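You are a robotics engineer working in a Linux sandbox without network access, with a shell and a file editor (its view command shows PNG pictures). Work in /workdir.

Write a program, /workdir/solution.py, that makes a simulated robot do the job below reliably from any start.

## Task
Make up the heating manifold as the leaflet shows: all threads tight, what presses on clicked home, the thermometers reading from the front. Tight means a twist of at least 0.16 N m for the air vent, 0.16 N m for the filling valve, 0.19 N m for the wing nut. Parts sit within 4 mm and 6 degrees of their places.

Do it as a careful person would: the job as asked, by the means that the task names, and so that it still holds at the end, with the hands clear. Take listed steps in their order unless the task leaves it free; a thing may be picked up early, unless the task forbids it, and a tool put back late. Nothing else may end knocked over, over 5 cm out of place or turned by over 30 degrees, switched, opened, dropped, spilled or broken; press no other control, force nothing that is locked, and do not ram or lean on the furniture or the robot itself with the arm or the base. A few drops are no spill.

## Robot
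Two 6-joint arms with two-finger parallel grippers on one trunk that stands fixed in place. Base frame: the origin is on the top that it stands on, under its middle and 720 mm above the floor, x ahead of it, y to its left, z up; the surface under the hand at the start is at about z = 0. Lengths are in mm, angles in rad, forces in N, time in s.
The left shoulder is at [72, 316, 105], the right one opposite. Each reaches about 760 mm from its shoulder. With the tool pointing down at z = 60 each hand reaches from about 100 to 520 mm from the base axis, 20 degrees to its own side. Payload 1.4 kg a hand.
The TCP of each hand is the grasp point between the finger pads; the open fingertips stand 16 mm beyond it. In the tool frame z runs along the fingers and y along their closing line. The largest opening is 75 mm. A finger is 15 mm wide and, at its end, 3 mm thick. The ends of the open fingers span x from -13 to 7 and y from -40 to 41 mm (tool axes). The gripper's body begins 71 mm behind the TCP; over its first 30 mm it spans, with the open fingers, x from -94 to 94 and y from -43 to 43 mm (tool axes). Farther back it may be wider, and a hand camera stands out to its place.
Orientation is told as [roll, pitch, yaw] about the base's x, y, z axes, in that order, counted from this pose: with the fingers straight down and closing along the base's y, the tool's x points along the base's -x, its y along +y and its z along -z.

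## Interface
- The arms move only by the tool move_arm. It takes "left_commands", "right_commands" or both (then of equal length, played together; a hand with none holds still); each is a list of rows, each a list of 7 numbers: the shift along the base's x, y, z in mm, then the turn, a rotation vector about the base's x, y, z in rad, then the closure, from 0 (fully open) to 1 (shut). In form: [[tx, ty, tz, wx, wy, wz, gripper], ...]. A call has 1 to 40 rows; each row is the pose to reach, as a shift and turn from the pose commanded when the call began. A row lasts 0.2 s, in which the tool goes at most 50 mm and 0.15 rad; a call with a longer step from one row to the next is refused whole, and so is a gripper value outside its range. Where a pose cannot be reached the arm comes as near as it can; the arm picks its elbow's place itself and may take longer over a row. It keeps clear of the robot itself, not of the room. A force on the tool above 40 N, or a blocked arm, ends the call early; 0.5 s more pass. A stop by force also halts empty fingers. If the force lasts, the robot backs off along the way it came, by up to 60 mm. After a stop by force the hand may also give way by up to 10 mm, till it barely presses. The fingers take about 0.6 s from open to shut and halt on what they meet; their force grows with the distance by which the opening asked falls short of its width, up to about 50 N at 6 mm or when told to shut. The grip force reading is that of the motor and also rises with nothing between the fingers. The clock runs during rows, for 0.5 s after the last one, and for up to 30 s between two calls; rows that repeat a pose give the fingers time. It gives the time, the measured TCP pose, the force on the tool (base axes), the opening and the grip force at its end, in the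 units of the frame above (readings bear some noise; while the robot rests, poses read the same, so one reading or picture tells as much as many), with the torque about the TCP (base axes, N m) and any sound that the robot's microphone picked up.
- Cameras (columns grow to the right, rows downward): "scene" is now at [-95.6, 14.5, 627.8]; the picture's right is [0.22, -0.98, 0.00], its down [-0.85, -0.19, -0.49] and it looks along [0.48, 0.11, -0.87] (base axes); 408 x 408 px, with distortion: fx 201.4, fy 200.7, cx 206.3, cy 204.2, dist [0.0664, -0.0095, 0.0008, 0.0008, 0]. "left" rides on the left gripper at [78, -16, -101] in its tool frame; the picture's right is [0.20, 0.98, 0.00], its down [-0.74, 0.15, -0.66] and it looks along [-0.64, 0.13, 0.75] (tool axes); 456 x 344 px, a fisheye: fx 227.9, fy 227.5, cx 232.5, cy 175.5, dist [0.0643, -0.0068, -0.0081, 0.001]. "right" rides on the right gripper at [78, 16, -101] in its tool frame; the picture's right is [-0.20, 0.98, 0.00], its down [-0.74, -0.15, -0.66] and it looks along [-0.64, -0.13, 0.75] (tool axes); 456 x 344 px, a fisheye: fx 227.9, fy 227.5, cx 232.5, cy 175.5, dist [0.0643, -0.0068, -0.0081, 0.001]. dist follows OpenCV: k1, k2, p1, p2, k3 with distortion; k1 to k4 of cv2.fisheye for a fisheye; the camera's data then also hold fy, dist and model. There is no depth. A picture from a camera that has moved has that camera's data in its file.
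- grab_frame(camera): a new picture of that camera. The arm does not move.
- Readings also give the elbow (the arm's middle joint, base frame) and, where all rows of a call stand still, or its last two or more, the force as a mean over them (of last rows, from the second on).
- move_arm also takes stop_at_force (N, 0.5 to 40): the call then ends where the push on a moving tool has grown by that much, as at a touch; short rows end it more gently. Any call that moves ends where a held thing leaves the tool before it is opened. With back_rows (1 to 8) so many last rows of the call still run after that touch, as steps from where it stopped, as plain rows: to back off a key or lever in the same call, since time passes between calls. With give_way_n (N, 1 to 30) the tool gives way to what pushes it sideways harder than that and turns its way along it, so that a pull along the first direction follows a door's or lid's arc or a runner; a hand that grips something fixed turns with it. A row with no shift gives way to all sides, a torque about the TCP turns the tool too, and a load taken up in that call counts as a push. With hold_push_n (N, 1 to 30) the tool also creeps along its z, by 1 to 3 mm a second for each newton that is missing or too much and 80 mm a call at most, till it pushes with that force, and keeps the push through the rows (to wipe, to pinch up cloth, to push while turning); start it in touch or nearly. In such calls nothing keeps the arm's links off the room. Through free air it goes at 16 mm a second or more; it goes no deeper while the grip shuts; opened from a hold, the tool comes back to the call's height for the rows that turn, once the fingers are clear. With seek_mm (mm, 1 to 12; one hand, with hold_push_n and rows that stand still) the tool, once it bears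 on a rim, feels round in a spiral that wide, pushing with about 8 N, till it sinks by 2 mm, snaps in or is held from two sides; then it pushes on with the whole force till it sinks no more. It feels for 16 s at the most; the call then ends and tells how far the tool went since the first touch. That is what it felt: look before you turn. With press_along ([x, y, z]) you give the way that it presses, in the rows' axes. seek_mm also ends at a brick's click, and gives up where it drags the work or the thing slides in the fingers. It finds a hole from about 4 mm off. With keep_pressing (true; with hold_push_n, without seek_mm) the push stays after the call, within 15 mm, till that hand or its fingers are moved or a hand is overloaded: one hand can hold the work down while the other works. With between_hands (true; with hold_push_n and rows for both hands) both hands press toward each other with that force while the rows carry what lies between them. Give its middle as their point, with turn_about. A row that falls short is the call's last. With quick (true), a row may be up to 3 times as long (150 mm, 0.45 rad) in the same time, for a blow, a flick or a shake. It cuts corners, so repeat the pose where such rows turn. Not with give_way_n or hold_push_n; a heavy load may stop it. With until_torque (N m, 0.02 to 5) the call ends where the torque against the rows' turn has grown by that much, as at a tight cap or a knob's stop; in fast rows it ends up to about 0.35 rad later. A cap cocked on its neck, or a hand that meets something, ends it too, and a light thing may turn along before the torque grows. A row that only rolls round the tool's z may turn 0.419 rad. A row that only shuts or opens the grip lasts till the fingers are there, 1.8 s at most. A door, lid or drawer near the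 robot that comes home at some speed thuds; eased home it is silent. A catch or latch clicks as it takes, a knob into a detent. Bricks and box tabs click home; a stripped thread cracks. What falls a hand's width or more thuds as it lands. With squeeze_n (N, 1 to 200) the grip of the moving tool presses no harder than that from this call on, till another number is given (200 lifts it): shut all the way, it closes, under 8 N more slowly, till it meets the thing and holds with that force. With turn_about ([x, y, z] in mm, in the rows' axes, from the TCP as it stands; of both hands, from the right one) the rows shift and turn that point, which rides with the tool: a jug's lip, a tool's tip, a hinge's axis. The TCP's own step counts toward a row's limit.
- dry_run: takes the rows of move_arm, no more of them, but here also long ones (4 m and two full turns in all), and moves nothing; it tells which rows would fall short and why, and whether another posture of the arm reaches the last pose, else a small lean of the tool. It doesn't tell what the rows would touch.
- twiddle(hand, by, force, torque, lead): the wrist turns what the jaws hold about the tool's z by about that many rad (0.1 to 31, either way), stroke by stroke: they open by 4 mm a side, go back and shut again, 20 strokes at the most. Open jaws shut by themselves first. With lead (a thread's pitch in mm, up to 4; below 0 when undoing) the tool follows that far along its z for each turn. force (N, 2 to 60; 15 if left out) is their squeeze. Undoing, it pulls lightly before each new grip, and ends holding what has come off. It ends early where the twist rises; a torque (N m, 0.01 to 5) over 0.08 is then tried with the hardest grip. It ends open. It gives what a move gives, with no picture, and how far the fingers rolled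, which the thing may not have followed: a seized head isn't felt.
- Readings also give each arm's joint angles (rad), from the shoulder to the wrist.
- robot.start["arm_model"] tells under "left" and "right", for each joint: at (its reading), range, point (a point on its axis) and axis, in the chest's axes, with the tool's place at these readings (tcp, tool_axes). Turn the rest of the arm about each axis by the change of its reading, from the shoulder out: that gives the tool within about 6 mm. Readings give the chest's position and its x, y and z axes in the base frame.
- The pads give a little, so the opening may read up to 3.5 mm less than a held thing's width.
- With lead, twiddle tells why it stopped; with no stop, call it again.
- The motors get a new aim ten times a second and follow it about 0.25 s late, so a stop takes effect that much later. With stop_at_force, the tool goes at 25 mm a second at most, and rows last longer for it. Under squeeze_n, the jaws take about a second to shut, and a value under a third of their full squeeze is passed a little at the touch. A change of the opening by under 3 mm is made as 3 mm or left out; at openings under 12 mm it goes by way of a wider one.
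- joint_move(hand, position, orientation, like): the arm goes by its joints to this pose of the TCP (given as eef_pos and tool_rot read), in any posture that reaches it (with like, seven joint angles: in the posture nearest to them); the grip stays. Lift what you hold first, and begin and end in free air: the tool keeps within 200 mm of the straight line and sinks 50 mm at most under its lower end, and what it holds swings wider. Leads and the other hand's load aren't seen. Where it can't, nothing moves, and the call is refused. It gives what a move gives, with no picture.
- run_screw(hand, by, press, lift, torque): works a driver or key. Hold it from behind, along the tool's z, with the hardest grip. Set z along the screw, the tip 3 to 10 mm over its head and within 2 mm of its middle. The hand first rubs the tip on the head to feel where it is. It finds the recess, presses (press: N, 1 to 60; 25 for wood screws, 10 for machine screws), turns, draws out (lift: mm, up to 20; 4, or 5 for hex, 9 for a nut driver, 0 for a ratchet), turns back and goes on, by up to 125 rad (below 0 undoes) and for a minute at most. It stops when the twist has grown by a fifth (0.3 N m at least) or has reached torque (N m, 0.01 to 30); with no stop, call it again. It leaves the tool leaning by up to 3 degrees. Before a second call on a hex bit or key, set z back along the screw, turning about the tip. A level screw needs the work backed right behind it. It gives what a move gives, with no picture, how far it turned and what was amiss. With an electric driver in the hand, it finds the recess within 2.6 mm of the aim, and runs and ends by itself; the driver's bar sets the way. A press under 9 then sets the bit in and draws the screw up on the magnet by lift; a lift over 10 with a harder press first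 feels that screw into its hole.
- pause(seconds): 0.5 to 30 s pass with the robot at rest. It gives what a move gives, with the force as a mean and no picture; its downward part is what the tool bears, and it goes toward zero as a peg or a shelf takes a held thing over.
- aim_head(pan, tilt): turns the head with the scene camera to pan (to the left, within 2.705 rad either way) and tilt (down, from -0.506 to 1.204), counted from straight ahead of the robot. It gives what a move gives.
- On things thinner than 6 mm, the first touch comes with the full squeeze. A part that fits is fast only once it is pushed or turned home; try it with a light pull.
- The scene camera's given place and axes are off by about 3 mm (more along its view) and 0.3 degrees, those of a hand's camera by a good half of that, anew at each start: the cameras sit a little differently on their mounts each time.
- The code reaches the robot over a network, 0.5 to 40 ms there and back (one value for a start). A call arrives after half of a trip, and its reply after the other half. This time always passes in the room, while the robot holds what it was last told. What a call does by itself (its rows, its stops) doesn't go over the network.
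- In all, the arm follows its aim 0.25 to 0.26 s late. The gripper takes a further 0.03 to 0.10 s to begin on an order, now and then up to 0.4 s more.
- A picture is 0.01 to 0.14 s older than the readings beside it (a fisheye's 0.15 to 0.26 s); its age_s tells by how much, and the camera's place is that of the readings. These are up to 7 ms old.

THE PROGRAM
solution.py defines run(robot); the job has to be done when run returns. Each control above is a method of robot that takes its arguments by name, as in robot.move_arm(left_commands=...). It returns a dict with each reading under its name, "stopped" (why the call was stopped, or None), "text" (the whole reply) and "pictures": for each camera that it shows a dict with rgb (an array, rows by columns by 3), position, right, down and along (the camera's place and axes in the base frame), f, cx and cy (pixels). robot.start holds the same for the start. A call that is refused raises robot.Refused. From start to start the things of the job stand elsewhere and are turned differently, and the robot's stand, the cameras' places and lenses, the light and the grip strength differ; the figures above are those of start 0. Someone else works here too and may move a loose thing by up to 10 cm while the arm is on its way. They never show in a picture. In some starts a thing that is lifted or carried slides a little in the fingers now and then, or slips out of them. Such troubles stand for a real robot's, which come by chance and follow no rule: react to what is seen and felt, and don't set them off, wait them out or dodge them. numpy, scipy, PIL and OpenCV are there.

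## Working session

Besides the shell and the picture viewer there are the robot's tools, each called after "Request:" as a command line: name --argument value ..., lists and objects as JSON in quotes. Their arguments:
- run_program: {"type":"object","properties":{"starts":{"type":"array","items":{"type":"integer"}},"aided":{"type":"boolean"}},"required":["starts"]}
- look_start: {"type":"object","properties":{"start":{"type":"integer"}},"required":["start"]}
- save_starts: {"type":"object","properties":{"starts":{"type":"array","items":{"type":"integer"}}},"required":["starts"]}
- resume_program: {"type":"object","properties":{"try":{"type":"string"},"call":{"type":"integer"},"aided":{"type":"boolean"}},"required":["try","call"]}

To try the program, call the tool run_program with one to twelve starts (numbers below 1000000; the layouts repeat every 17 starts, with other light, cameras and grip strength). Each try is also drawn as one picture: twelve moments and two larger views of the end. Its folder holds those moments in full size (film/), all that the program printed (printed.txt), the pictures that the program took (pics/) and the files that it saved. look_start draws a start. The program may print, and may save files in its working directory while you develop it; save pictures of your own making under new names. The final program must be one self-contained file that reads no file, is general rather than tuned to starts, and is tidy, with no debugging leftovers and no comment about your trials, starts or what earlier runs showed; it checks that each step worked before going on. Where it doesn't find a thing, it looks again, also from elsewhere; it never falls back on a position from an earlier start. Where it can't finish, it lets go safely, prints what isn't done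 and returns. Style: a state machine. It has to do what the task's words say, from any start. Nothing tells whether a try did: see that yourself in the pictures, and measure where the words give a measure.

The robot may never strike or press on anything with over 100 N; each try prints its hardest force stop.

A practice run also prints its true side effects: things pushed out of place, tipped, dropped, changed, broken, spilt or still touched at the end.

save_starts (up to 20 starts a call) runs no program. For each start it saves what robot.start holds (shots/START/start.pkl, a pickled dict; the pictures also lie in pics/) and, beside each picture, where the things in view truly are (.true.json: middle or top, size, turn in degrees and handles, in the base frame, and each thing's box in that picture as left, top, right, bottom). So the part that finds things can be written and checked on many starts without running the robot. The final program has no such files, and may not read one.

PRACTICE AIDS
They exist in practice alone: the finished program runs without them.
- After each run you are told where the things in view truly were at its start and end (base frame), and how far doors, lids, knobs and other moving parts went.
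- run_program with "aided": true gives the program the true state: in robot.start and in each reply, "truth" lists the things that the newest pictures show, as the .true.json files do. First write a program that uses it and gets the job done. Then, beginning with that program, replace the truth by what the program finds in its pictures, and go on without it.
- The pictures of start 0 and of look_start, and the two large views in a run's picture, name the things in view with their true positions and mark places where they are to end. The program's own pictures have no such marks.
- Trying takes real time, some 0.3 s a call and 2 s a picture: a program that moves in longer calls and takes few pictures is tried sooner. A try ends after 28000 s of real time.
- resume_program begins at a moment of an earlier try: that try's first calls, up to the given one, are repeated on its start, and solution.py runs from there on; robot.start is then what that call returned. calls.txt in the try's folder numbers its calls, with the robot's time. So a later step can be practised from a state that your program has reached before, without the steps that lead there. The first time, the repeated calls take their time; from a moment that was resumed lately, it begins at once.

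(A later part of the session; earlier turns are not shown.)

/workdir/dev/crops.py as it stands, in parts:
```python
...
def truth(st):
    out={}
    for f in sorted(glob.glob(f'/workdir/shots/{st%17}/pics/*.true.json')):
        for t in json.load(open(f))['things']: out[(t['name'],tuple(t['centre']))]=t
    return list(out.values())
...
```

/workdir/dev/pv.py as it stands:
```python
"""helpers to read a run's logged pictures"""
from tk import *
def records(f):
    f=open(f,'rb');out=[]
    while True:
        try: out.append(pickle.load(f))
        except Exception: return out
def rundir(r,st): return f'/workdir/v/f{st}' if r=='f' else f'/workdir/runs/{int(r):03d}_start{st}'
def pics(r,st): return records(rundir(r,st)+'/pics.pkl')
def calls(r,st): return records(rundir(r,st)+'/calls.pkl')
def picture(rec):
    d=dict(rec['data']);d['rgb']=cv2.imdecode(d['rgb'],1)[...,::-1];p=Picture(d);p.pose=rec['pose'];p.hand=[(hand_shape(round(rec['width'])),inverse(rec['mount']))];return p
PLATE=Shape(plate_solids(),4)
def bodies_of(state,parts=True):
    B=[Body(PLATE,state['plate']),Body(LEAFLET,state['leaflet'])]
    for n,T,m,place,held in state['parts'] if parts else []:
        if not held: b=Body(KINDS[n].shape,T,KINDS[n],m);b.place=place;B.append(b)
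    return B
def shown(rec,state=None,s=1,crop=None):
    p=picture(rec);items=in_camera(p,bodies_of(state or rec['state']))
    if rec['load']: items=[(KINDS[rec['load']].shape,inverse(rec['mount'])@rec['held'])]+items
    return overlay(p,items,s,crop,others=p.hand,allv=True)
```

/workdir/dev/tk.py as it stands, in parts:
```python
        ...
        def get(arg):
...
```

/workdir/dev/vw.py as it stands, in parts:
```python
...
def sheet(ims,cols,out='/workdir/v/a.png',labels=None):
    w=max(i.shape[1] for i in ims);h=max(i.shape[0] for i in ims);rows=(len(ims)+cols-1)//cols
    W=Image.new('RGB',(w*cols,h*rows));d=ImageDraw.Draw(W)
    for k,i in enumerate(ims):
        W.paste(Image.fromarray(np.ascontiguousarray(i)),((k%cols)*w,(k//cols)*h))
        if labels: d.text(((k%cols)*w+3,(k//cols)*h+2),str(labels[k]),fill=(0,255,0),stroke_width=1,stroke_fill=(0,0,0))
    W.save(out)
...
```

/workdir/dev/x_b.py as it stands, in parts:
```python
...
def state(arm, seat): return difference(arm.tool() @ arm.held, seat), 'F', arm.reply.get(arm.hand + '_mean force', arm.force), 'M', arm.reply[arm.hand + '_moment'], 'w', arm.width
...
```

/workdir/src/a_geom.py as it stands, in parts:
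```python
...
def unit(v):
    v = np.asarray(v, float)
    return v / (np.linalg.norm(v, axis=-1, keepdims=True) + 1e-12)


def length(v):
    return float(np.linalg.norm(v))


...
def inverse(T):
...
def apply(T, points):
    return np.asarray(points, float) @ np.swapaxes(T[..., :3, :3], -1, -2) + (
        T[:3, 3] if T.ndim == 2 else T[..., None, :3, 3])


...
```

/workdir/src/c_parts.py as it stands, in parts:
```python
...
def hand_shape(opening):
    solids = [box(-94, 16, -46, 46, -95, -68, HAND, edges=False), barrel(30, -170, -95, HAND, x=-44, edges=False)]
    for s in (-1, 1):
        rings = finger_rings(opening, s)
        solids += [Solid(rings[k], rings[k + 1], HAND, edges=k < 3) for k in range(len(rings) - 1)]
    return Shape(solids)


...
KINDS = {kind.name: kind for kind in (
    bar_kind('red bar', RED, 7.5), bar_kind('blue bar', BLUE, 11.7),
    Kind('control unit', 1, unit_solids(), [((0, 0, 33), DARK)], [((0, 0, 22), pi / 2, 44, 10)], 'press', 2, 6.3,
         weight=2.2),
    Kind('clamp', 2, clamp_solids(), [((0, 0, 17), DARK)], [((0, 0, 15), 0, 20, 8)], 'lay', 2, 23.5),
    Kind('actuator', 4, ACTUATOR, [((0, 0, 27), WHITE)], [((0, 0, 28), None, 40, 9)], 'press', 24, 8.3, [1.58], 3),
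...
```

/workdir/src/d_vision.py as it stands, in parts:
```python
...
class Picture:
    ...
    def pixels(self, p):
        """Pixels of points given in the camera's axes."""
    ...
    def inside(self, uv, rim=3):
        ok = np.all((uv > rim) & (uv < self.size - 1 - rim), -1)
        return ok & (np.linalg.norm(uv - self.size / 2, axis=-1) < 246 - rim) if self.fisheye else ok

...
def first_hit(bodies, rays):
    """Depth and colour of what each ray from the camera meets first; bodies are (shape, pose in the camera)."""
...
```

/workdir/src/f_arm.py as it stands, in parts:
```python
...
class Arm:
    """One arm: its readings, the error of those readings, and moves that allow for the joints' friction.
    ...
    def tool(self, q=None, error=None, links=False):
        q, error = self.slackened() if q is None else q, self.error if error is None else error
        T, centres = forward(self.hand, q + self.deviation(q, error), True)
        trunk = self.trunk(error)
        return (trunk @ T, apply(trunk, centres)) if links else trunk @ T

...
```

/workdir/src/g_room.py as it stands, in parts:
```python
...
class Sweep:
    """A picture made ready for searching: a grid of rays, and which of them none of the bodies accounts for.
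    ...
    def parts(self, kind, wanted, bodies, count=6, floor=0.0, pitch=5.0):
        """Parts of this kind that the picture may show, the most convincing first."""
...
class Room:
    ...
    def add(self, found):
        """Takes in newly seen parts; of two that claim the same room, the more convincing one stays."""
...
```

Request:
run_program --starts '[0,1,2,3,4,5,6,7,8]'

```text
start 0: the program ran to its end; ended at 352 s after 233 calls; force stops 0; side effects: none; picture: runs/015_start0/film.png
truly, at the start (base frame, mm): red-ended bar middle [202.0, 432.0, 26.0], turned -78.0 degrees; blue-ended bar middle [109.0, 13.0, 26.0], turned -93.0 degrees; clamp middle [449.0, -227.0, 9.0], turned 5.0 degrees; clamp middle [505.0, -210.0, 9.0], turned -170.0 degrees; control unit middle [576.0, 375.0, 17.0], turned -169.0 degrees; wing nut middle [279.0, -251.0, 9.0], turned 54.0 degrees; wing nut middle [351.0, -192.0, 9.0], turned -136.0 degrees; flow meter middle [394.0, 242.0, 28.0], turned -68.0 degrees; flow meter middle [304.0, 242.0, 28.0], turned -82.0 degrees; flow meter middle [455.0, 278.0, 28.0], turned -86.0 degrees; flow meter middle [380.0, 436.0, 28.0], turned -64.0 degrees; actuator middle [224.0, -174.0, 20.0], turned 118.0 degrees; actuator middle [557.0, -421.0, 20.0], turned -146.0 degrees; actuator middle [324.0, -416.0, 20.0], turned 114.0 degrees; actuator middle [420.0, -413.0, 20.0], turned 158.0 degrees; red thermometer middle [521.0, 276.0, 13.0], turned -65.0 degrees
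truly, at the end (base frame, mm): red-ended bar middle [202.0, 432.0, 26.0], turned -78.0 degrees; blue-ended bar middle [109.0, 13.0, 26.0], turned -93.0 degrees; clamp middle [482.0, -231.0, 13.0], turned 119.0 degrees; clamp middle [505.0, -210.0, 9.0], turned -170.0 degrees; control unit middle [576.0, 375.0, 17.0], turned -169.0 degrees; wing nut middle [279.0, -251.0, 9.0], turned 54.0 degrees; wing nut middle [351.0, -192.0, 9.0], turned -136.0 degrees; flow meter middle [394.0, 242.0, 28.0], turned -68.0 degrees; flow meter middle [304.0, 242.0, 28.0], turned -82.0 degrees; flow meter middle [455.0, 278.0, 28.0], turned -86.0 degrees; flow meter middle [380.0, 436.0, 28.0], turned -64.0 degrees; actuator middle [224.0, -174.0, 20.0], turned 118.0 degrees; actuator middle [557.0, -421.0, 20.0], turned -146.0 degrees; actuator middle [420.0, -413.0, 20.0], turned 158.0 degrees; red thermometer middle [521.0, 276.0, 13.0], turned -65.0 degrees; blue thermometer middle [438.0, 350.0, 13.0], turned -89.0 degrees

start 1: the program ran to its end; ended at 288 s after 168 calls; force stops 0; side effects: none; picture: runs/015_start1/film.png
truly, at the start (base frame, mm): red-ended bar middle [199.0, 191.0, 26.0], turned -84.0 degrees; blue-ended bar middle [167.0, -303.0, 26.0], turned -90.0 degrees; clamp middle [402.0, -315.0, 9.0], turned 14.0 degrees; clamp middle [534.0, -320.0, 9.0], turned -149.0 degrees; control unit middle [472.0, 420.0, 17.0], turned 51.0 degrees; wing nut middle [392.0, -484.0, 9.0], turned -39.0 degrees; wing nut middle [510.0, -559.0, 9.0], turned -44.0 degrees; flow meter middle [315.0, 196.0, 28.0], turned -117.0 degrees; flow meter middle [361.0, 249.0, 12.0], turned 3.0 degrees; flow meter middle [343.0, 305.0, 28.0],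 turned -98.0 degrees; flow meter middle [366.0, 375.0, 28.0], turned -80.0 degrees; actuator middle [246.0, -71.0, 20.0], turned -14.0 degrees; actuator middle [259.0, -228.0, 20.0], turned -67.0 degrees; actuator middle [324.0, -413.0, 25.0], turned -120.0 degrees; actuator middle [235.0, -410.0, 20.0], turned 88.0 degrees; red thermometer middle [412.0, 178.0, 13.0], turned -75.0 degrees
truly, at the end (base frame, mm): red-ended bar middle [199.0, 191.0, 26.0], turned -84.0 degrees; blue-ended bar middle [167.0, -303.0, 26.0], turned -90.0 degrees; clamp middle [402.0, -325.0, 9.0], turned -89.0 degrees; clamp middle [445.0, -452.0, 13.0], turned -61.0 degrees; control unit middle [472.0, 420.0, 17.0], turned 51.0 degrees; wing nut middle [392.0, -485.0, 9.0], turned -131.0 degrees; wing nut middle [510.0, -559.0, 9.0], turned -44.0 degrees; flow meter middle [315.0, 196.0, 28.0], turned -117.0 degrees; flow meter middle [361.0, 249.0, 12.0], turned 3.0 degrees; flow meter middle [343.0, 305.0, 28.0], turned -98.0 degrees; flow meter middle [366.0, 375.0, 28.0], turned -80.0 degrees; actuator middle [246.0, -71.0, 20.0], turned -14.0 degrees; actuator middle [259.0, -228.0, 20.0], turned -67.0 degrees; actuator middle [324.0, -413.0, 25.0], turned -120.0 degrees; actuator middle [235.0, -410.0, 20.0], turned 88.0 degrees; red thermometer middle [412.0, 178.0, 13.0], turned -75.0 degrees

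start 2: the program ran to its end; ended at 248 s after 144 calls; force stops 0; side effects: none; picture: runs/015_start2/film.png
truly, at the start (base frame, mm): red-ended bar middle [213.0, 182.0, 26.0], turned -90.0 degrees; blue-ended bar middle [178.0, -228.0, 26.0], turned 90.0 degrees; clamp middle [495.0, -423.0, 9.0], turned -93.0 degrees; clamp middle [239.0, -525.0, 9.0], turned 97.0 degrees; control unit middle [523.0, 273.0, 17.0], turned 165.0 degrees; wing nut middle [432.0, -369.0, 9.0], turned -11.0 degrees; wing nut middle [301.0, -413.0, 9.0], turned -28.0 degrees; flow meter middle [419.0, 183.0, 28.0], turned -86.0 degrees; flow meter middle [357.0, 187.0, 28.0], turned -102.0 degrees; flow meter middle [326.0, 282.0, 28.0], turned -120.0 degrees; flow meter middle [403.0, 361.0, 28.0], turned -79.0 degrees; actuator middle [480.0, -486.0, 20.0], turned 157.0 degrees; actuator middle [300.0, -266.0, 20.0], turned -108.0 degrees; actuator middle [424.0, -269.0, 20.0], turned -122.0 degrees; actuator middle [561.0, -513.0, 20.0], turned 169.0 degrees; red thermometer middle [477.0, 152.0, 13.0], turned -78.0 degrees
truly, at the end (base frame, mm): red-ended bar middle [213.0, 182.0, 26.0], turned -90.0 degrees; blue-ended bar middle [178.0, -228.0, 26.0], turned 90.0 degrees; clamp middle [495.0, -423.0, 9.0], turned -93.0 degrees; clamp middle [239.0, -525.0, 9.0], turned 97.0 degrees; control unit middle [523.0, 273.0, 17.0], turned 165.0 degrees; wing nut middle [432.0, -369.0, 9.0], turned -11.0 degrees; wing nut middle [301.0, -413.0, 9.0], turned -28.0 degrees; flow meter middle [419.0, 183.0, 28.0], turned -86.0 degrees; flow meter middle [357.0, 187.0, 28.0], turned -102.0 degrees; flow meter middle [326.0, 282.0, 28.0], turned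 -120.0 degrees; flow meter middle [403.0, 361.0, 28.0], turned -79.0 degrees; actuator middle [480.0, -486.0, 20.0], turned 157.0 degrees; actuator middle [300.0, -266.0, 20.0], turned -108.0 degrees; actuator middle [424.0, -269.0, 20.0], turned -122.0 degrees; actuator middle [561.0, -513.0, 20.0], turned 169.0 degrees; red thermometer middle [477.0, 152.0, 13.0], turned -78.0 degrees

start 3: the program ran to its end; ended at 276 s after 166 calls; force stops 0; side effects: none; picture: runs/015_start3/film.png
truly, at the start (base frame, mm): red-ended bar middle [204.0, 232.0, 26.0], turned -100.0 degrees; blue-ended bar middle [156.0, -184.0, 26.0], turned -91.0 degrees; clamp middle [588.0, -498.0, 9.0], turned 87.0 degrees; clamp middle [470.0, -274.0, 9.0], turned 1.0 degrees; control unit middle [453.0, 379.0, 17.0], turned -9.0 degrees; wing nut middle [409.0, -220.0, 9.0], turned 142.0 degrees; wing nut middle [360.0, -403.0, 9.0], turned 37.0 degrees; flow meter middle [429.0, 289.0, 28.0], turned -122.0 degrees; flow meter middle [301.0, 193.0, 28.0], turned -113.0 degrees; flow meter middle [331.0, 309.0, 28.0], turned -82.0 degrees; flow meter middle [335.0, 382.0, 12.0], turned -3.0 degrees; actuator middle [287.0, -280.0, 20.0], turned -81.0 degrees; actuator middle [379.0, -508.0, 20.0], turned 139.0 degrees; actuator middle [406.0, -318.0, 20.0], turned 47.0 degrees; actuator middle [528.0, -388.0, 20.0], turned 155.0 degrees; red thermometer middle [529.0, 201.0, 13.0], turned -125.0 degrees
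truly, at the end (base frame, mm): red-ended bar middle [204.0, 232.0, 26.0], turned -100.0 degrees; blue-ended bar middle [156.0, -184.0, 26.0], turned -91.0 degrees; clamp middle [588.0, -498.0, 9.0], turned 87.0 degrees; clamp middle [397.0, -422.0, 13.0], turned -119.0 degrees; control unit middle [453.0, 379.0, 17.0], turned -9.0 degrees; wing nut middle [409.0, -220.0, 9.0], turned 142.0 degrees; wing nut middle [358.0, -400.0, 9.0], turned 126.0 degrees; flow meter middle [429.0, 289.0, 28.0], turned -122.0 degrees; flow meter middle [301.0, 193.0, 28.0], turned -113.0 degrees; flow meter middle [331.0, 309.0, 28.0], turned -82.0 degrees; flow meter middle [335.0, 382.0, 12.0], turned -3.0 degrees; actuator middle [287.0, -280.0, 20.0], turned -81.0 degrees; actuator middle [379.0, -508.0, 20.0], turned 139.0 degrees; actuator middle [406.0, -318.0, 20.0], turned 47.0 degrees; actuator middle [528.0, -388.0, 20.0], turned 155.0 degrees; red thermometer middle [529.0, 201.0, 13.0], turned -125.0 degrees

start 4: the program ran to its end; ended at 218 s after 121 calls; force stops 0; side effects: none; picture: runs/015_start4/film.png
truly, at the start (base frame, mm): red-ended bar middle [239.0, 96.0, 26.0], turned 85.0 degrees; blue-ended bar middle [199.0, -474.0, 26.0], turned -170.0 degrees; clamp middle [443.0, -460.0, 9.0], turned -171.0 degrees; clamp middle [568.0, -473.0, 9.0], turned -139.0 degrees; control unit middle [595.0, 213.0, 17.0], turned -107.0 degrees; wing nut middle [586.0, -575.0, 9.0], turned -124.0 degrees; flow meter middle [331.0, 72.0, 12.0], turned 76.0 degrees; flow meter middle [330.0, 149.0, 28.0], turned -106.0 degrees; flow meter middle [373.0, 240.0, 28.0], turned -120.0 degrees; flow meter middle [329.0, 333.0, 12.0],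 turned 19.0 degrees; actuator middle [159.0, -272.0, 20.0], turned 46.0 degrees; actuator middle [379.0, -655.0, 20.0], turned 14.0 degrees; actuator middle [536.0, -346.0, 20.0], turned 71.0 degrees; actuator middle [247.0, -607.0, 20.0], turned 91.0 degrees; red thermometer middle [450.0, 54.0, 13.0], turned -79.0 degrees; blue thermometer middle [434.0, 145.0, 13.0], turned -98.0 degrees
truly, at the end (base frame, mm): red-ended bar middle [239.0, 96.0, 26.0], turned 85.0 degrees; blue-ended bar middle [199.0, -474.0, 26.0], turned -170.0 degrees; clamp middle [443.0, -460.0, 9.0], turned -171.0 degrees; clamp middle [568.0, -473.0, 9.0], turned -139.0 degrees; control unit middle [595.0, 213.0, 17.0], turned -107.0 degrees; wing nut middle [586.0, -575.0, 9.0], turned -124.0 degrees; wing nut middle [466.0, -627.0, 9.0], turned -146.0 degrees; flow meter middle [331.0, 72.0, 12.0], turned 76.0 degrees; flow meter middle [330.0, 149.0, 28.0], turned -106.0 degrees; flow meter middle [373.0, 240.0, 28.0], turned -120.0 degrees; flow meter middle [329.0, 333.0, 12.0], turned 19.0 degrees; actuator middle [159.0, -272.0, 20.0], turned 46.0 degrees; actuator middle [379.0, -655.0, 20.0], turned 14.0 degrees; actuator middle [536.0, -346.0, 20.0], turned 71.0 degrees; actuator middle [247.0, -607.0, 20.0], turned 91.0 degrees; red thermometer middle [450.0, 54.0, 13.0], turned -79.0 degrees

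start 5: the program ran to its end; ended at 234 s after 137 calls; force stops 0; side effects: none; picture: runs/015_start5/film.png
truly, at the start (base frame, mm): red-ended bar middle [196.0, 439.0, 26.0], turned 92.0 degrees; blue-ended bar middle [179.0, -19.0, 26.0], turned -79.0 degrees; clamp middle [452.0, -119.0, 9.0], turned 110.0 degrees; clamp middle [610.0, -212.0, 9.0], turned 173.0 degrees; control unit middle [596.0, 456.0, 17.0], turned 104.0 degrees; wing nut middle [298.0, -52.0, 9.0], turned 64.0 degrees; wing nut middle [299.0, -249.0, 9.0], turned -108.0 degrees; flow meter middle [331.0, 386.0, 28.0], turned -79.0 degrees; flow meter middle [279.0, 335.0, 28.0], turned -93.0 degrees; flow meter middle [360.0, 438.0, 28.0], turned -127.0 degrees; flow meter middle [401.0, 536.0, 12.0], turned 141.0 degrees; actuator middle [478.0, -263.0, 20.0], turned 103.0 degrees; actuator middle [309.0, -127.0, 20.0], turned -93.0 degrees; actuator middle [374.0, -317.0, 20.0], turned -76.0 degrees; actuator middle [481.0, -366.0, 20.0], turned 7.0 degrees; red thermometer middle [434.0, 361.0, 13.0], turned -83.0 degrees
truly, at the end (base frame, mm): red-ended bar middle [196.0, 439.0, 26.0], turned 92.0 degrees; blue-ended bar middle [179.0, -19.0, 26.0], turned -79.0 degrees; clamp middle [452.0, -119.0, 9.0], turned 110.0 degrees; clamp middle [610.0, -212.0, 9.0], turned 173.0 degrees; control unit middle [596.0, 456.0, 17.0], turned 104.0 degrees; wing nut middle [298.0, -52.0, 9.0], turned 64.0 degrees; wing nut middle [299.0, -249.0, 9.0], turned -108.0 degrees; flow meter middle [331.0, 386.0, 28.0], turned -79.0 degrees; flow meter middle [279.0, 335.0, 28.0], turned -93.0 degrees; flow meter middle [360.0, 438.0, 28.0], turned -127.0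 degrees; flow meter middle [401.0, 536.0, 12.0], turned 141.0 degrees; actuator middle [478.0, -263.0, 20.0], turned 103.0 degrees; actuator middle [309.0, -127.0, 20.0], turned -93.0 degrees; actuator middle [374.0, -317.0, 20.0], turned -76.0 degrees; actuator middle [481.0, -366.0, 20.0], turned 7.0 degrees; red thermometer middle [305.0, 544.0, 13.0], turned 119.0 degrees

start 6: the program ran to its end; ended at 286 s after 176 calls; force stops 0; side effects: none; picture: runs/015_start6/film.png
truly, at the start (base frame, mm): red-ended bar middle [223.0, 170.0, 26.0], turned 82.0 degrees; blue-ended bar middle [213.0, -277.0, 26.0], turned -101.0 degrees; clamp middle [579.0, -350.0, 9.0], turned -33.0 degrees; clamp middle [384.0, -467.0, 9.0], turned -94.0 degrees; control unit middle [524.0, 174.0, 17.0], turned 116.0 degrees; wing nut middle [486.0, -529.0, 9.0], turned 68.0 degrees; wing nut middle [602.0, -463.0, 9.0], turned -60.0 degrees; flow meter middle [348.0, 146.0, 28.0], turned -90.0 degrees; flow meter middle [383.0, 221.0, 28.0], turned -117.0 degrees; flow meter middle [441.0, 228.0, 28.0], turned -114.0 degrees; flow meter middle [426.0, 386.0, 12.0], turned -54.0 degrees; actuator middle [442.0, -315.0, 20.0], turned 82.0 degrees; actuator middle [334.0, -318.0, 20.0], turned -92.0 degrees; actuator middle [469.0, -403.0, 20.0], turned 111.0 degrees; actuator middle [365.0, -410.0, 20.0], turned -168.0 degrees; red thermometer middle [410.0, 157.0, 13.0], turned -81.0 degrees
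truly, at the end (base frame, mm): red-ended bar middle [223.0, 170.0, 26.0], turned 82.0 degrees; blue-ended bar middle [213.0, -277.0, 26.0], turned -101.0 degrees; clamp middle [579.0, -350.0, 9.0], turned -33.0 degrees; clamp middle [384.0, -467.0, 9.0], turned -94.0 degrees; control unit middle [524.0, 174.0, 17.0], turned 116.0 degrees; wing nut middle [486.0, -529.0, 9.0], turned 68.0 degrees; wing nut middle [602.0, -463.0, 9.0], turned -60.0 degrees; flow meter middle [348.0, 146.0, 28.0], turned -90.0 degrees; flow meter middle [383.0, 221.0, 28.0], turned -117.0 degrees; flow meter middle [441.0, 228.0, 28.0], turned -114.0 degrees; flow meter middle [426.0, 386.0, 12.0], turned -54.0 degrees; actuator middle [442.0, -315.0, 20.0], turned 82.0 degrees; actuator middle [334.0, -318.0, 20.0], turned -92.0 degrees; actuator middle [469.0, -403.0, 20.0], turned 111.0 degrees; actuator middle [365.0, -410.0, 20.0], turned -168.0 degrees; red thermometer middle [410.0, 157.0, 13.0], turned -81.0 degrees

start 7: the program ran to its end; ended at 248 s after 143 calls; force stops 0; side effects: none; picture: runs/015_start7/film.png
truly, at the start (base frame, mm): red-ended bar middle [199.0, 193.0, 26.0], turned 85.0 degrees; blue-ended bar middle [237.0, -244.0, 26.0], turned -86.0 degrees; clamp middle [415.0, -340.0, 9.0], turned 0.0 degrees; clamp middle [501.0, -397.0, 9.0], turned -176.0 degrees; control unit middle [578.0, 298.0, 17.0], turned 120.0 degrees; wing nut middle [453.0, -561.0, 9.0], turned 85.0 degrees; wing nut middle [603.0, -279.0, 9.0], turned 42.0 degrees; flow meter middle [322.0, 187.0, 28.0], turned -103.0 degrees; flow meter middle [298.0, 281.0, 28.0], turned -71.0 degrees; flow meter middle [338.0, 356.0, 28.0], turned -87.0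 degrees; flow meter middle [357.0, 435.0, 12.0], turned 53.0 degrees; actuator middle [343.0, -253.0, 20.0], turned 32.0 degrees; actuator middle [358.0, -339.0, 20.0], turned -13.0 degrees; actuator middle [150.0, -494.0, 20.0], turned -59.0 degrees; actuator middle [334.0, -538.0, 20.0], turned 105.0 degrees; red thermometer middle [519.0, 195.0, 13.0], turned -71.0 degrees
truly, at the end (base frame, mm): red-ended bar middle [199.0, 193.0, 26.0], turned 85.0 degrees; blue-ended bar middle [237.0, -244.0, 26.0], turned -86.0 degrees; clamp middle [428.0, -399.0, 9.0], turned 1.0 degrees; clamp middle [501.0, -397.0, 9.0], turned -176.0 degrees; control unit middle [578.0, 298.0, 17.0], turned 120.0 degrees; wing nut middle [453.0, -561.0, 9.0], turned 85.0 degrees; wing nut middle [603.0, -279.0, 9.0], turned 42.0 degrees; flow meter middle [322.0, 187.0, 28.0], turned -103.0 degrees; flow meter middle [298.0, 281.0, 28.0], turned -71.0 degrees; flow meter middle [338.0, 356.0, 28.0], turned -87.0 degrees; flow meter middle [357.0, 435.0, 12.0], turned 53.0 degrees; actuator middle [343.0, -253.0, 20.0], turned 32.0 degrees; actuator middle [358.0, -339.0, 20.0], turned -13.0 degrees; actuator middle [150.0, -494.0, 20.0], turned -59.0 degrees; actuator middle [334.0, -538.0, 20.0], turned 105.0 degrees; red thermometer middle [519.0, 195.0, 13.0], turned -71.0 degrees

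start 8: the program ran to its end; ended at 309 s after 188 calls; force stops 0; side effects: none; picture: runs/015_start8/film.png
truly, at the start (base frame, mm): red-ended bar middle [216.0, 302.0, 26.0], turned -95.0 degrees; blue-ended bar middle [234.0, -114.0, 26.0], turned -91.0 degrees; clamp middle [324.0, -346.0, 9.0], turned 6.0 degrees; clamp middle [613.0, -378.0, 9.0], turned 43.0 degrees; control unit middle [496.0, 312.0, 17.0], turned -86.0 degrees; wing nut middle [441.0, -168.0, 9.0], turned -44.0 degrees; wing nut middle [410.0, -301.0, 9.0], turned 17.0 degrees; flow meter middle [312.0, 239.0, 28.0], turned -79.0 degrees; flow meter middle [337.0, 289.0, 28.0], turned -106.0 degrees; flow meter middle [362.0, 353.0, 28.0], turned -99.0 degrees; flow meter middle [406.0, 500.0, 12.0], turned 127.0 degrees; actuator middle [342.0, -194.0, 20.0], turned 83.0 degrees; actuator middle [243.0, -420.0, 20.0], turned 172.0 degrees; actuator middle [556.0, -259.0, 20.0], turned -34.0 degrees; actuator middle [439.0, -484.0, 20.0], turned -126.0 degrees; red thermometer middle [430.0, 258.0, 13.0], turned -91.0 degrees
truly, at the end (base frame, mm): red-ended bar middle [216.0, 302.0, 26.0], turned -95.0 degrees; blue-ended bar middle [234.0, -114.0, 26.0], turned -91.0 degrees; clamp middle [324.0, -346.0, 9.0], turned 6.0 degrees; clamp middle [613.0, -378.0, 9.0], turned 43.0 degrees; control unit middle [285.0, 549.0, 17.0], turned 150.0 degrees; wing nut middle [441.0, -168.0, 9.0], turned -44.0 degrees; wing nut middle [410.0, -301.0, 9.0], turned 17.0 degrees; flow meter middle [312.0, 239.0, 28.0], turned -79.0 degrees; flow meter middle [337.0, 289.0, 28.0], turned -106.0 degrees; flow meter middle [362.0, 353.0, 28.0], turned -99.0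 degrees; flow meter middle [406.0, 500.0, 12.0], turned 127.0 degrees; actuator middle [342.0, -194.0, 20.0], turned 83.0 degrees; actuator middle [243.0, -420.0, 20.0], turned 172.0 degrees; actuator middle [556.0, -259.0, 20.0], turned -34.0 degrees; actuator middle [439.0, -484.0, 20.0], turned -126.0 degrees; red thermometer middle [430.0, 258.0, 13.0], turned -91.0 degrees
```

```bash
cd /workdir; grep -A12 -m1 "EXCEPTION" runs/015_start2/log.txt | tail -8; grep -v "^ *File\|^    " runs/015_start2/log.txt | tail -5 | cut -c1-200; cat runs/015_start2/printed.txt | head; for s in 0 1 2 3 4 5 6 7 8; do grep -h "missing\|SKIP" runs/015_start$s/log.txt | cut -c10-80 | tr '\n' '|'; echo; done
```

```text
    state = state()
  File "solution.py", line 2347, in clear
    self.place = next(place for place in self.places if place.kind is part.kind)
                 ~~~~^^^^^^^^^^^^^^^^^^^^^^^^^^^^^^^^^^^^^^^^^^^^^^^^^^^^^^^^^^^
StopIteration

 248 144 STATE recover
 248 144 STATE clear
 248 144 STATE clear
 248 144 EXCEPTION Traceback (most recent call last):
StopIteration

 248 144 END ['red bar', 'blue bar', 'red thermometer', 'blue thermometer', 'filling valve', 'air vent'] setbacks 0
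missing ['clamp', 'actuator']|missing ['clamp', 'actuator']|missing ['clamp', 'actuator']|missing ['actuator']|SKIP ('flow', 'actuator', 'thermo', 'valve', 'vent')|
missing []|missing []|missing []|missing []|SKIP ('flow', 'actuator', 'thermo', 'valve', 'vent')|
missing ['air vent']|missing []|missing []|missing []|SKIP ('unit', 'clamp', 'nut', 'flow', 'actuator')|
missing ['actuator', 'wing nut']|missing ['actuator']|missing []|missing []|SKIP ('flow', 'actuator', 'thermo', 'valve', 'vent')|
missing []|missing []|missing []|missing []|SKIP ('flow', 'actuator', 'thermo', 'valve', 'vent')|
missing []|missing []|missing []|missing []|SKIP ('unit', 'clamp', 'nut', 'flow', 'actuator')|
missing ['actuator']|missing ['actuator']|missing []|missing []|SKIP ('flow', 'actuator', 'thermo', 'valve', 'vent')|
missing []|missing []|missing []|missing []|SKIP ('flow', 'actuator', 'thermo', 'valve', 'vent')|
missing ['clamp', 'wing nut']|missing ['clamp']|missing []|missing []|SKIP ('flow', 'actuator', 'thermo', 'valve', 'vent')|
```

```bash
cd /workdir && for s in 0 1 3; do echo "== $s"; grep -A22 -m1 "CLEAR" runs/015_start$s/log.txt | grep -v "STATE\|File\|^    [a-z]" | sed 's/  */ /g; s/0\.\([0-9][0-9][0-9]\)/.\1/g' | cut -c1-170 | head -16; done; grep SURVEYED runs/015_start0/log.txt | cut -c1-700
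```

```text
== 0
 324 213 CLEAR clamp [448 -222 8.53] 4.05
 328 216 remeasure wing nut q 0.59 first 0.59 hidden False n 42.3 moved [-0.5 0.2 -0.4|-.029 -.035 .016]
 328 216 remeasure clamp q .828 first .828 hidden False n 144 moved [0.4 1.0 -1.3|.010 .005 .004]
 330 218 remeasure clamp q 0.89 first 0.89 hidden False n 141 moved [0.8 -1.8 -0.7|.002 .001 -.007]
 336 222 grip clamp above .314 off [-0.5 0.9 0.3|.004 .012 -.003] width 19.2 of 20 loose False
 338 224 hold clamp sup .895 first .895 n 85.3 moved [0.8 0.1 0.2|.003 -.000 -.004] w 19.2
 343 227 hold clamp sup .789 first .789 n 73.6 moved [-0.0 -0.1 0.4|-.002 -.006 -.001] w 19.2
 348 230 set down clamp miss [1.4 2.1 -0.0|-.000 .002 .009] above 3 F 2.43 lean 0
 352 233 remeasure clamp q .857 first .857 hidden False n 130 moved [0.5 -0.9 2.1|.010 -.035 -.003]
 352 233 EXCEPTION Traceback (most recent call last):
 ~~~~~^^^^^^^
 ~~~~^^^^^^^^^^^^^^^^^^^^^^^^^^^^^^^^^^^^^^^^^^^^^^^^^^^^^^^^^^^
StopIteration

== 1
 216 121 CLEAR clamp [533 -319 8.53] 4.27
 227 126 remeasure clamp q .732 first .732 hidden False n 131 moved [0.5 1.9 -0.3|.007 .009 -.009]
 229 128 remeasure clamp q .848 first .848 hidden False n 132 moved [0.9 -2.1 -1.4|.001 .001 -.002]
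 234 131 grip clamp above -1.19 off [-2.5 2.8 -1.2|.002 .006 -.009] width 19.2 of 20 loose False
 236 133 hold clamp sup .892 first .892 n 89.1 moved [-0.5 0.0 0.4|.000 -.005 .001] w 19.2
 240 136 hold clamp sup .933 first .933 n 93.1 moved [-0.1 -0.0 0.2|-.000 -.002 -.001] w 19.2
 256 145 set down clamp miss [5.4 -0.7 -0.0|.003 -.025 .009] above 1.9 F 1.44 lean 0
 260 148 remeasure clamp q .764 first .764 hidden False n 114 moved [1.2 -0.6 0.6|-.008 .025 .008]
 260 148 CLEAR clamp [404 -306 8.53] 4.03
 263 151 remeasure clamp q .557 first .557 hidden False n 92.3 moved [2.4 -5.8 0.2|-.005 -.001 .004]
 266 153 remeasure clamp q .559 first .559 hidden False n 135 moved [0.1 -1.6 0.5|-.010 -.003 -.007]
 271 156 grip clamp above .228 off [-0.7 0.6 0.2|-.015 -.018 -.005] width 19.2 of 20 loose False
 273 158 hold clamp sup .939 first .939 n 89.3 moved [0.8 0.0 1.1|-.000 .018 .002] w 19.2
 278 161 hold clamp sup 1 first 1 n 108 moved [-0.5 0.0 -0.1|-.003 -.026 -.005] w 19.2
 285 165 set down clamp miss [1.6 -1.6 -0.0|-.002 .005 -.023] above 1.31 F 2.58 lean 0
 288 168 remeasure clamp q .896 first .896 hidden False n 140 moved [-0.7 -0.3 -0.9|-.000 .012 -.002]
== 3
 245 147 CLEAR clamp [475 -270 8.53] 4.32
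 254 151 remeasure actuator q .943 first .943 hidden False n 106 moved [2.8 -2.3 -1.8|.000 -.000 -.006]
 254 151 remeasure wing nut q 0.58 first 0.58 hidden False n 34.5 moved [-1.4 -2.6 -0.5|-.026 .038 .007]
 254 151 remeasure clamp q 0.62 first 0.62 hidden False n 88.8 moved [2.1 -3.9 -1.4|-.002 .001 -.003]
 257 153 remeasure clamp q .574 first .574 hidden False n 131 moved [-0.2 -0.8 -0.5|-.007 -.003 -.007]
 260 155 grip clamp above -.519 off [1.6 -1.5 -0.5|.004 .001 -.011] width 19 of 20 loose False
 262 157 hold clamp sup .923 first .923 n 96.3 moved [-0.7 0.0 -0.4|.002 -.003 -.005] w 19
 267 160 hold clamp sup .963 first .963 n 103 moved [.007 -.187 .118 .002 .002 .001] w 19
 273 163 set down clamp miss [0.6 -1.6 0.0|.006 -.005 -.018] above 5.68 F 5.52 lean 0
 276 166 remeasure actuator q .874 first .874 hidden False n 110 moved [-3.0 2.2 -0.3|-.003 .003 .007]
 276 166 remeasure actuator q .908 first .908 hidden False n 90.2 moved [0.4 1.8 -3.1|.001 .001 -.006]
 276 166 remeasure clamp q .699 first .699 hidden False n 128 moved [-0.7 1.3 3.7|.002 .012 .009]
 276 166 EXCEPTION Traceback (most recent call last):
 ~~~~~^^^^^^^
 324 213 SURVEYED bar(208,429)0.57 bar(113,12)0.48 unit(579,381)0.92 clamp(447,-222)0.88 clamp(371,647)0.62 actua(225,-165)0.96 actua(554,-419)0.78 actua(324,-408)0.68 actua(418,-412)0.36 therm(518,280)0.95 therm(433,356)0.86 vent(635,516)0.60 valve(438,476)0.85 meter(304,246)0.97 meter(392,247)0.94 meter(455,281)0.93 meter(377,442)0.93 nut(349,-187)0.81 nut(281,-253)0.76
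```

```bash
cd /workdir && cat dev/sh.py | head -20; python3 -c "
import pickle
for s in range(9):
    d=pickle.load(open(f'shots/{s}/start.pkl','rb'));print(s,d['left_eef_pos'],d['right_eef_pos'],d['head pan, tilt'])"
```

```text
"""python3 dev/sh.py RUN ST n1 n2 ... : logged hand pictures with the model drawn in (suffix r = raw)"""
from pv import *
r,st=sys.argv[1],int(sys.argv[2]);P={p['n']:p for p in pics(r,st)};ims=[];lab=[]
S=float(os.environ.get('S',1))
for a in sys.argv[3:]:
    p=P[int(a.rstrip('r'))]
    im=up(picture(p).rgb.astype(np.uint8),S)[::-1,::-1] if a.endswith('r') else shown(p,s=S)
    ims.append(im);lab.append(a)
sheet(ims,int(os.environ.get('C',3)),labels=lab)
0 [182.6, 525.4, 117.1] [399.4, -292.1, 123.2] [0.222, 1.058]
1 [399.6, 292.6, 116.0] [399.8, -422.4, 124.3] [-0.099, 1.103]
2 [400.2, 292.5, 110.8] [399.7, -292.0, 122.0] [-0.119, 0.881]
3 [400.5, 291.5, 116.4] [400.0, -293.3, 122.9] [-0.044, 0.953]
4 [399.9, 292.7, 115.7] [245.2, -484.6, 122.9] [-0.304, 1.03]
5 [187.8, 629.6, 107.4] [399.0, -292.1, 122.4] [0.276, 0.948]
6 [400.4, 292.9, 115.6] [292.6, -428.9, 122.9] [-0.03, 1.04]
7 [399.6, 291.9, 115.5] [399.2, -292.3, 121.9] [-0.145, 0.892]
8 [399.9, 292.2, 115.8] [398.7, -292.7, 123.0] [0.07, 0.799]
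```

```bash
cd /workdir && cat > dev/sv.py <<'EOF'
"""sv.py RUN ST... : survey against truth"""
from pv import *
from crops import truth
NM={'red-ended bar':'red bar','blue-ended bar':'blue bar'}
def compare(st,parts):
    T=[(NM.get(t['name'],t['name']),np.array(t['centre'])) for t in truth(st%17)];T=[t for t in T if t[0] in KINDS];out=[];used=set()
    for n,c in T:
        m=[(k,p) for k,p in enumerate(parts) if p[0]==n and length((apply(p[1],KINDS[n].middle)-c)[:2])<28]
        if not m: out.append('MISS %s(%d,%d,%d)'%(n,*c))
        else:
            used.add(m[0][0]);mid=apply(m[0][1][1],KINDS[n].middle)
            if m[0][1][2]<.45 or length((mid-c)[:2])>14 or abs(mid[2]-c[2])>3.5 and 'valve' not in n: out.append('weak %s(%d,%d) m%.2f d%d dz%d'%(n,*c[:2],m[0][1][2],length((mid-c)[:2]),mid[2]-c[2]))
    out+=['FALSE %s(%d,%d)%.2f'%(p[0],*p[1][:2,3],p[2]) for k,p in enumerate(parts) if k not in used]
    return '%d (%d true): '%(st,len(T))+'; '.join(out)
if __name__=='__main__':
    for st in map(int,sys.argv[2:]): print(compare(st,pickle.load(open(rundir(sys.argv[1],st)+'/state.pkl','rb'))['parts']))
EOF
cd dev && python3 sv.py 15 0 1 2 3 4 5 6 7 8
```

```text
0 (16 true): MISS clamp(505,-210,9); weak actuator(420,-413) m0.36 d1 dz0; FALSE clamp(371,647)0.62; FALSE blue thermometer(433,356)0.86; FALSE air vent(629,544)0.60; FALSE filling valve(457,468)0.85
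1 (16 true): MISS wing nut(392,-484,9); FALSE blue thermometer(435,307)0.77; FALSE air vent(577,266)0.42; FALSE filling valve(515,228)0.65; FALSE wing nut(737,302)0.41
2 (16 true): MISS wing nut(432,-369,9); FALSE blue thermometer(408,292)0.81; FALSE air vent(535,343)0.61; FALSE filling valve(448,458)0.40; FALSE wing nut(738,316)0.39
3 (16 true): weak blue bar(156,-184) m0.53 d14 dz0; weak clamp(588,-498) m0.38 d16 dz0; MISS wing nut(360,-403,9); FALSE blue thermometer(538,305)0.71; FALSE air vent(652,336)0.65; FALSE filling valve(328,483)0.65; FALSE wing nut(771,359)0.35
4 (16 true): weak blue bar(199,-474) m0.63 d15 dz0; FALSE air vent(496,108)0.59; FALSE filling valve(465,223)0.45; FALSE wing nut(476,-622)0.71
5 (16 true): weak red bar(196,439) m0.48 d14 dz0; weak blue bar(179,-19) m0.53 d14 dz0; FALSE blue thermometer(420,431)0.62; FALSE air vent(586,594)0.62; FALSE filling valve(502,529)0.68
6 (16 true): weak blue bar(213,-277) m0.38 d13 dz0; weak actuator(365,-410) m0.37 d5 dz0; FALSE blue thermometer(430,304)0.81; FALSE air vent(554,336)0.75; FALSE filling valve(267,466)0.47
7 (16 true): weak red bar(199,193) m0.53 d14 dz0; MISS wing nut(453,-561,9); weak flow meter(357,435) m0.43 d4 dz0; FALSE blue thermometer(429,240)0.74; FALSE air vent(590,393)0.69; FALSE filling valve(425,340)0.52; FALSE wing nut(725,301)0.43
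8 (16 true): MISS wing nut(410,-301,9); FALSE blue thermometer(421,360)0.84; FALSE air vent(534,442)0.67; FALSE filling valve(569,268)0.66; FALSE wing nut(723,418)0.37
```

```bash
cd /workdir && cat > dev/t40.py <<'EOF'
"""crops and merits of a true place in the survey pictures: t40.py RUN ST kind x y"""
from pv import *
ims=[];lab=[]
for a in sys.argv[2:]:
    st,name,x,y=a.split(',');st=int(st);c=np.array([float(x),float(y),8.]);kind=KINDS[{'n':'wing nut','c':'clamp','a':'actuator'}[name]]
    S=pickle.load(open(rundir(sys.argv[1],st)+'/state.pkl','rb'));row=[];k=0
    for rec in pics(sys.argv[1],st):
        if rec['load']: break
        a=Arm.__new__(Arm);a.hand=rec['hand'];a.error,a.mount=S['arms'][rec['hand']=='left'][:2]
        p=picture(rec);p.pose=a.tool(rec['q'])@a.mount;p.hand=[(hand_shape(round(rec['width'])),inverse(a.mount))]
        v=apply(inverse(p.pose),c);uv=p.pixels(v)
        if not p.inside(uv,15) or length(v)>450 or first_hit(p.hand,unit(v)[None])[1][0]>=0: continue
        B=[b for b in bodies_of(S) if b.kind is None or length((b.middle-c)[:2])>25]
        f=Sweep(p,B).parts(kind,lambda q:np.linalg.norm((q-c)[:,:2],axis=1)<25,B,2)
        row.append('%d:d%d %s'%(rec['n'],length(v),'%.2f(s%.2f n%d)'%(f[0].merit,f[0].fit.support,f[0].fit.count) if f else '-'))
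        if k<3:
            u,w=uv.astype(int);im=np.pad(p.rgb.astype(np.uint8),((40,40),(40,40),(0,0)))[w:w+80,u:u+80];ims.append(up(im,3));lab.append('%d/%d'%(st,rec['n']));k+=1
    print(st,name,' '.join(row))
sheet(ims,6,labels=lab)
EOF
cd dev && python3 t40.py 15 1,n,392,-484 2,n,432,-369 3,n,360,-403 7,n,453,-561 8,n,410,-301 0,c,505,-210
```

```text
1 n 54:d271 0.75(s0.88 n36) 60:d379 0.68(s0.91 n19) 63:d263 0.78(s0.89 n37) 66:d277 0.75(s0.89 n37) 126:d306 0.67(s0.88 n26) 128:d292 0.45(s0.73 n18)
2 n 51:d314 0.74(s0.88 n29) 54:d292 0.88(s0.97 n37) 63:d284 0.81(s0.91 n34) 85:d376 0.75(s0.93 n22)
3 n 36:d324 0.49(s0.87 n15) 55:d295 0.79(s0.90 n33) 144:d299 0.87(s0.93 n28)
7 n 54:d272 0.79(s0.92 n36) 63:d281 0.88(s0.96 n35)
8 n 58:d308 0.72(s0.86 n27) 61:d316 0.76(s0.93 n33) 82:d322 0.84(s0.94 n29) 155:d315 0.89(s0.95 n33)
0 c 17:d358 - 38:d257 - 50:d256 0.43(s0.84 n105) 56:d327 0.39(s0.93 n68) 160:d252 - 166:d442 0.70(s0.94 n44) 216:d180 - 218:d145 -
```

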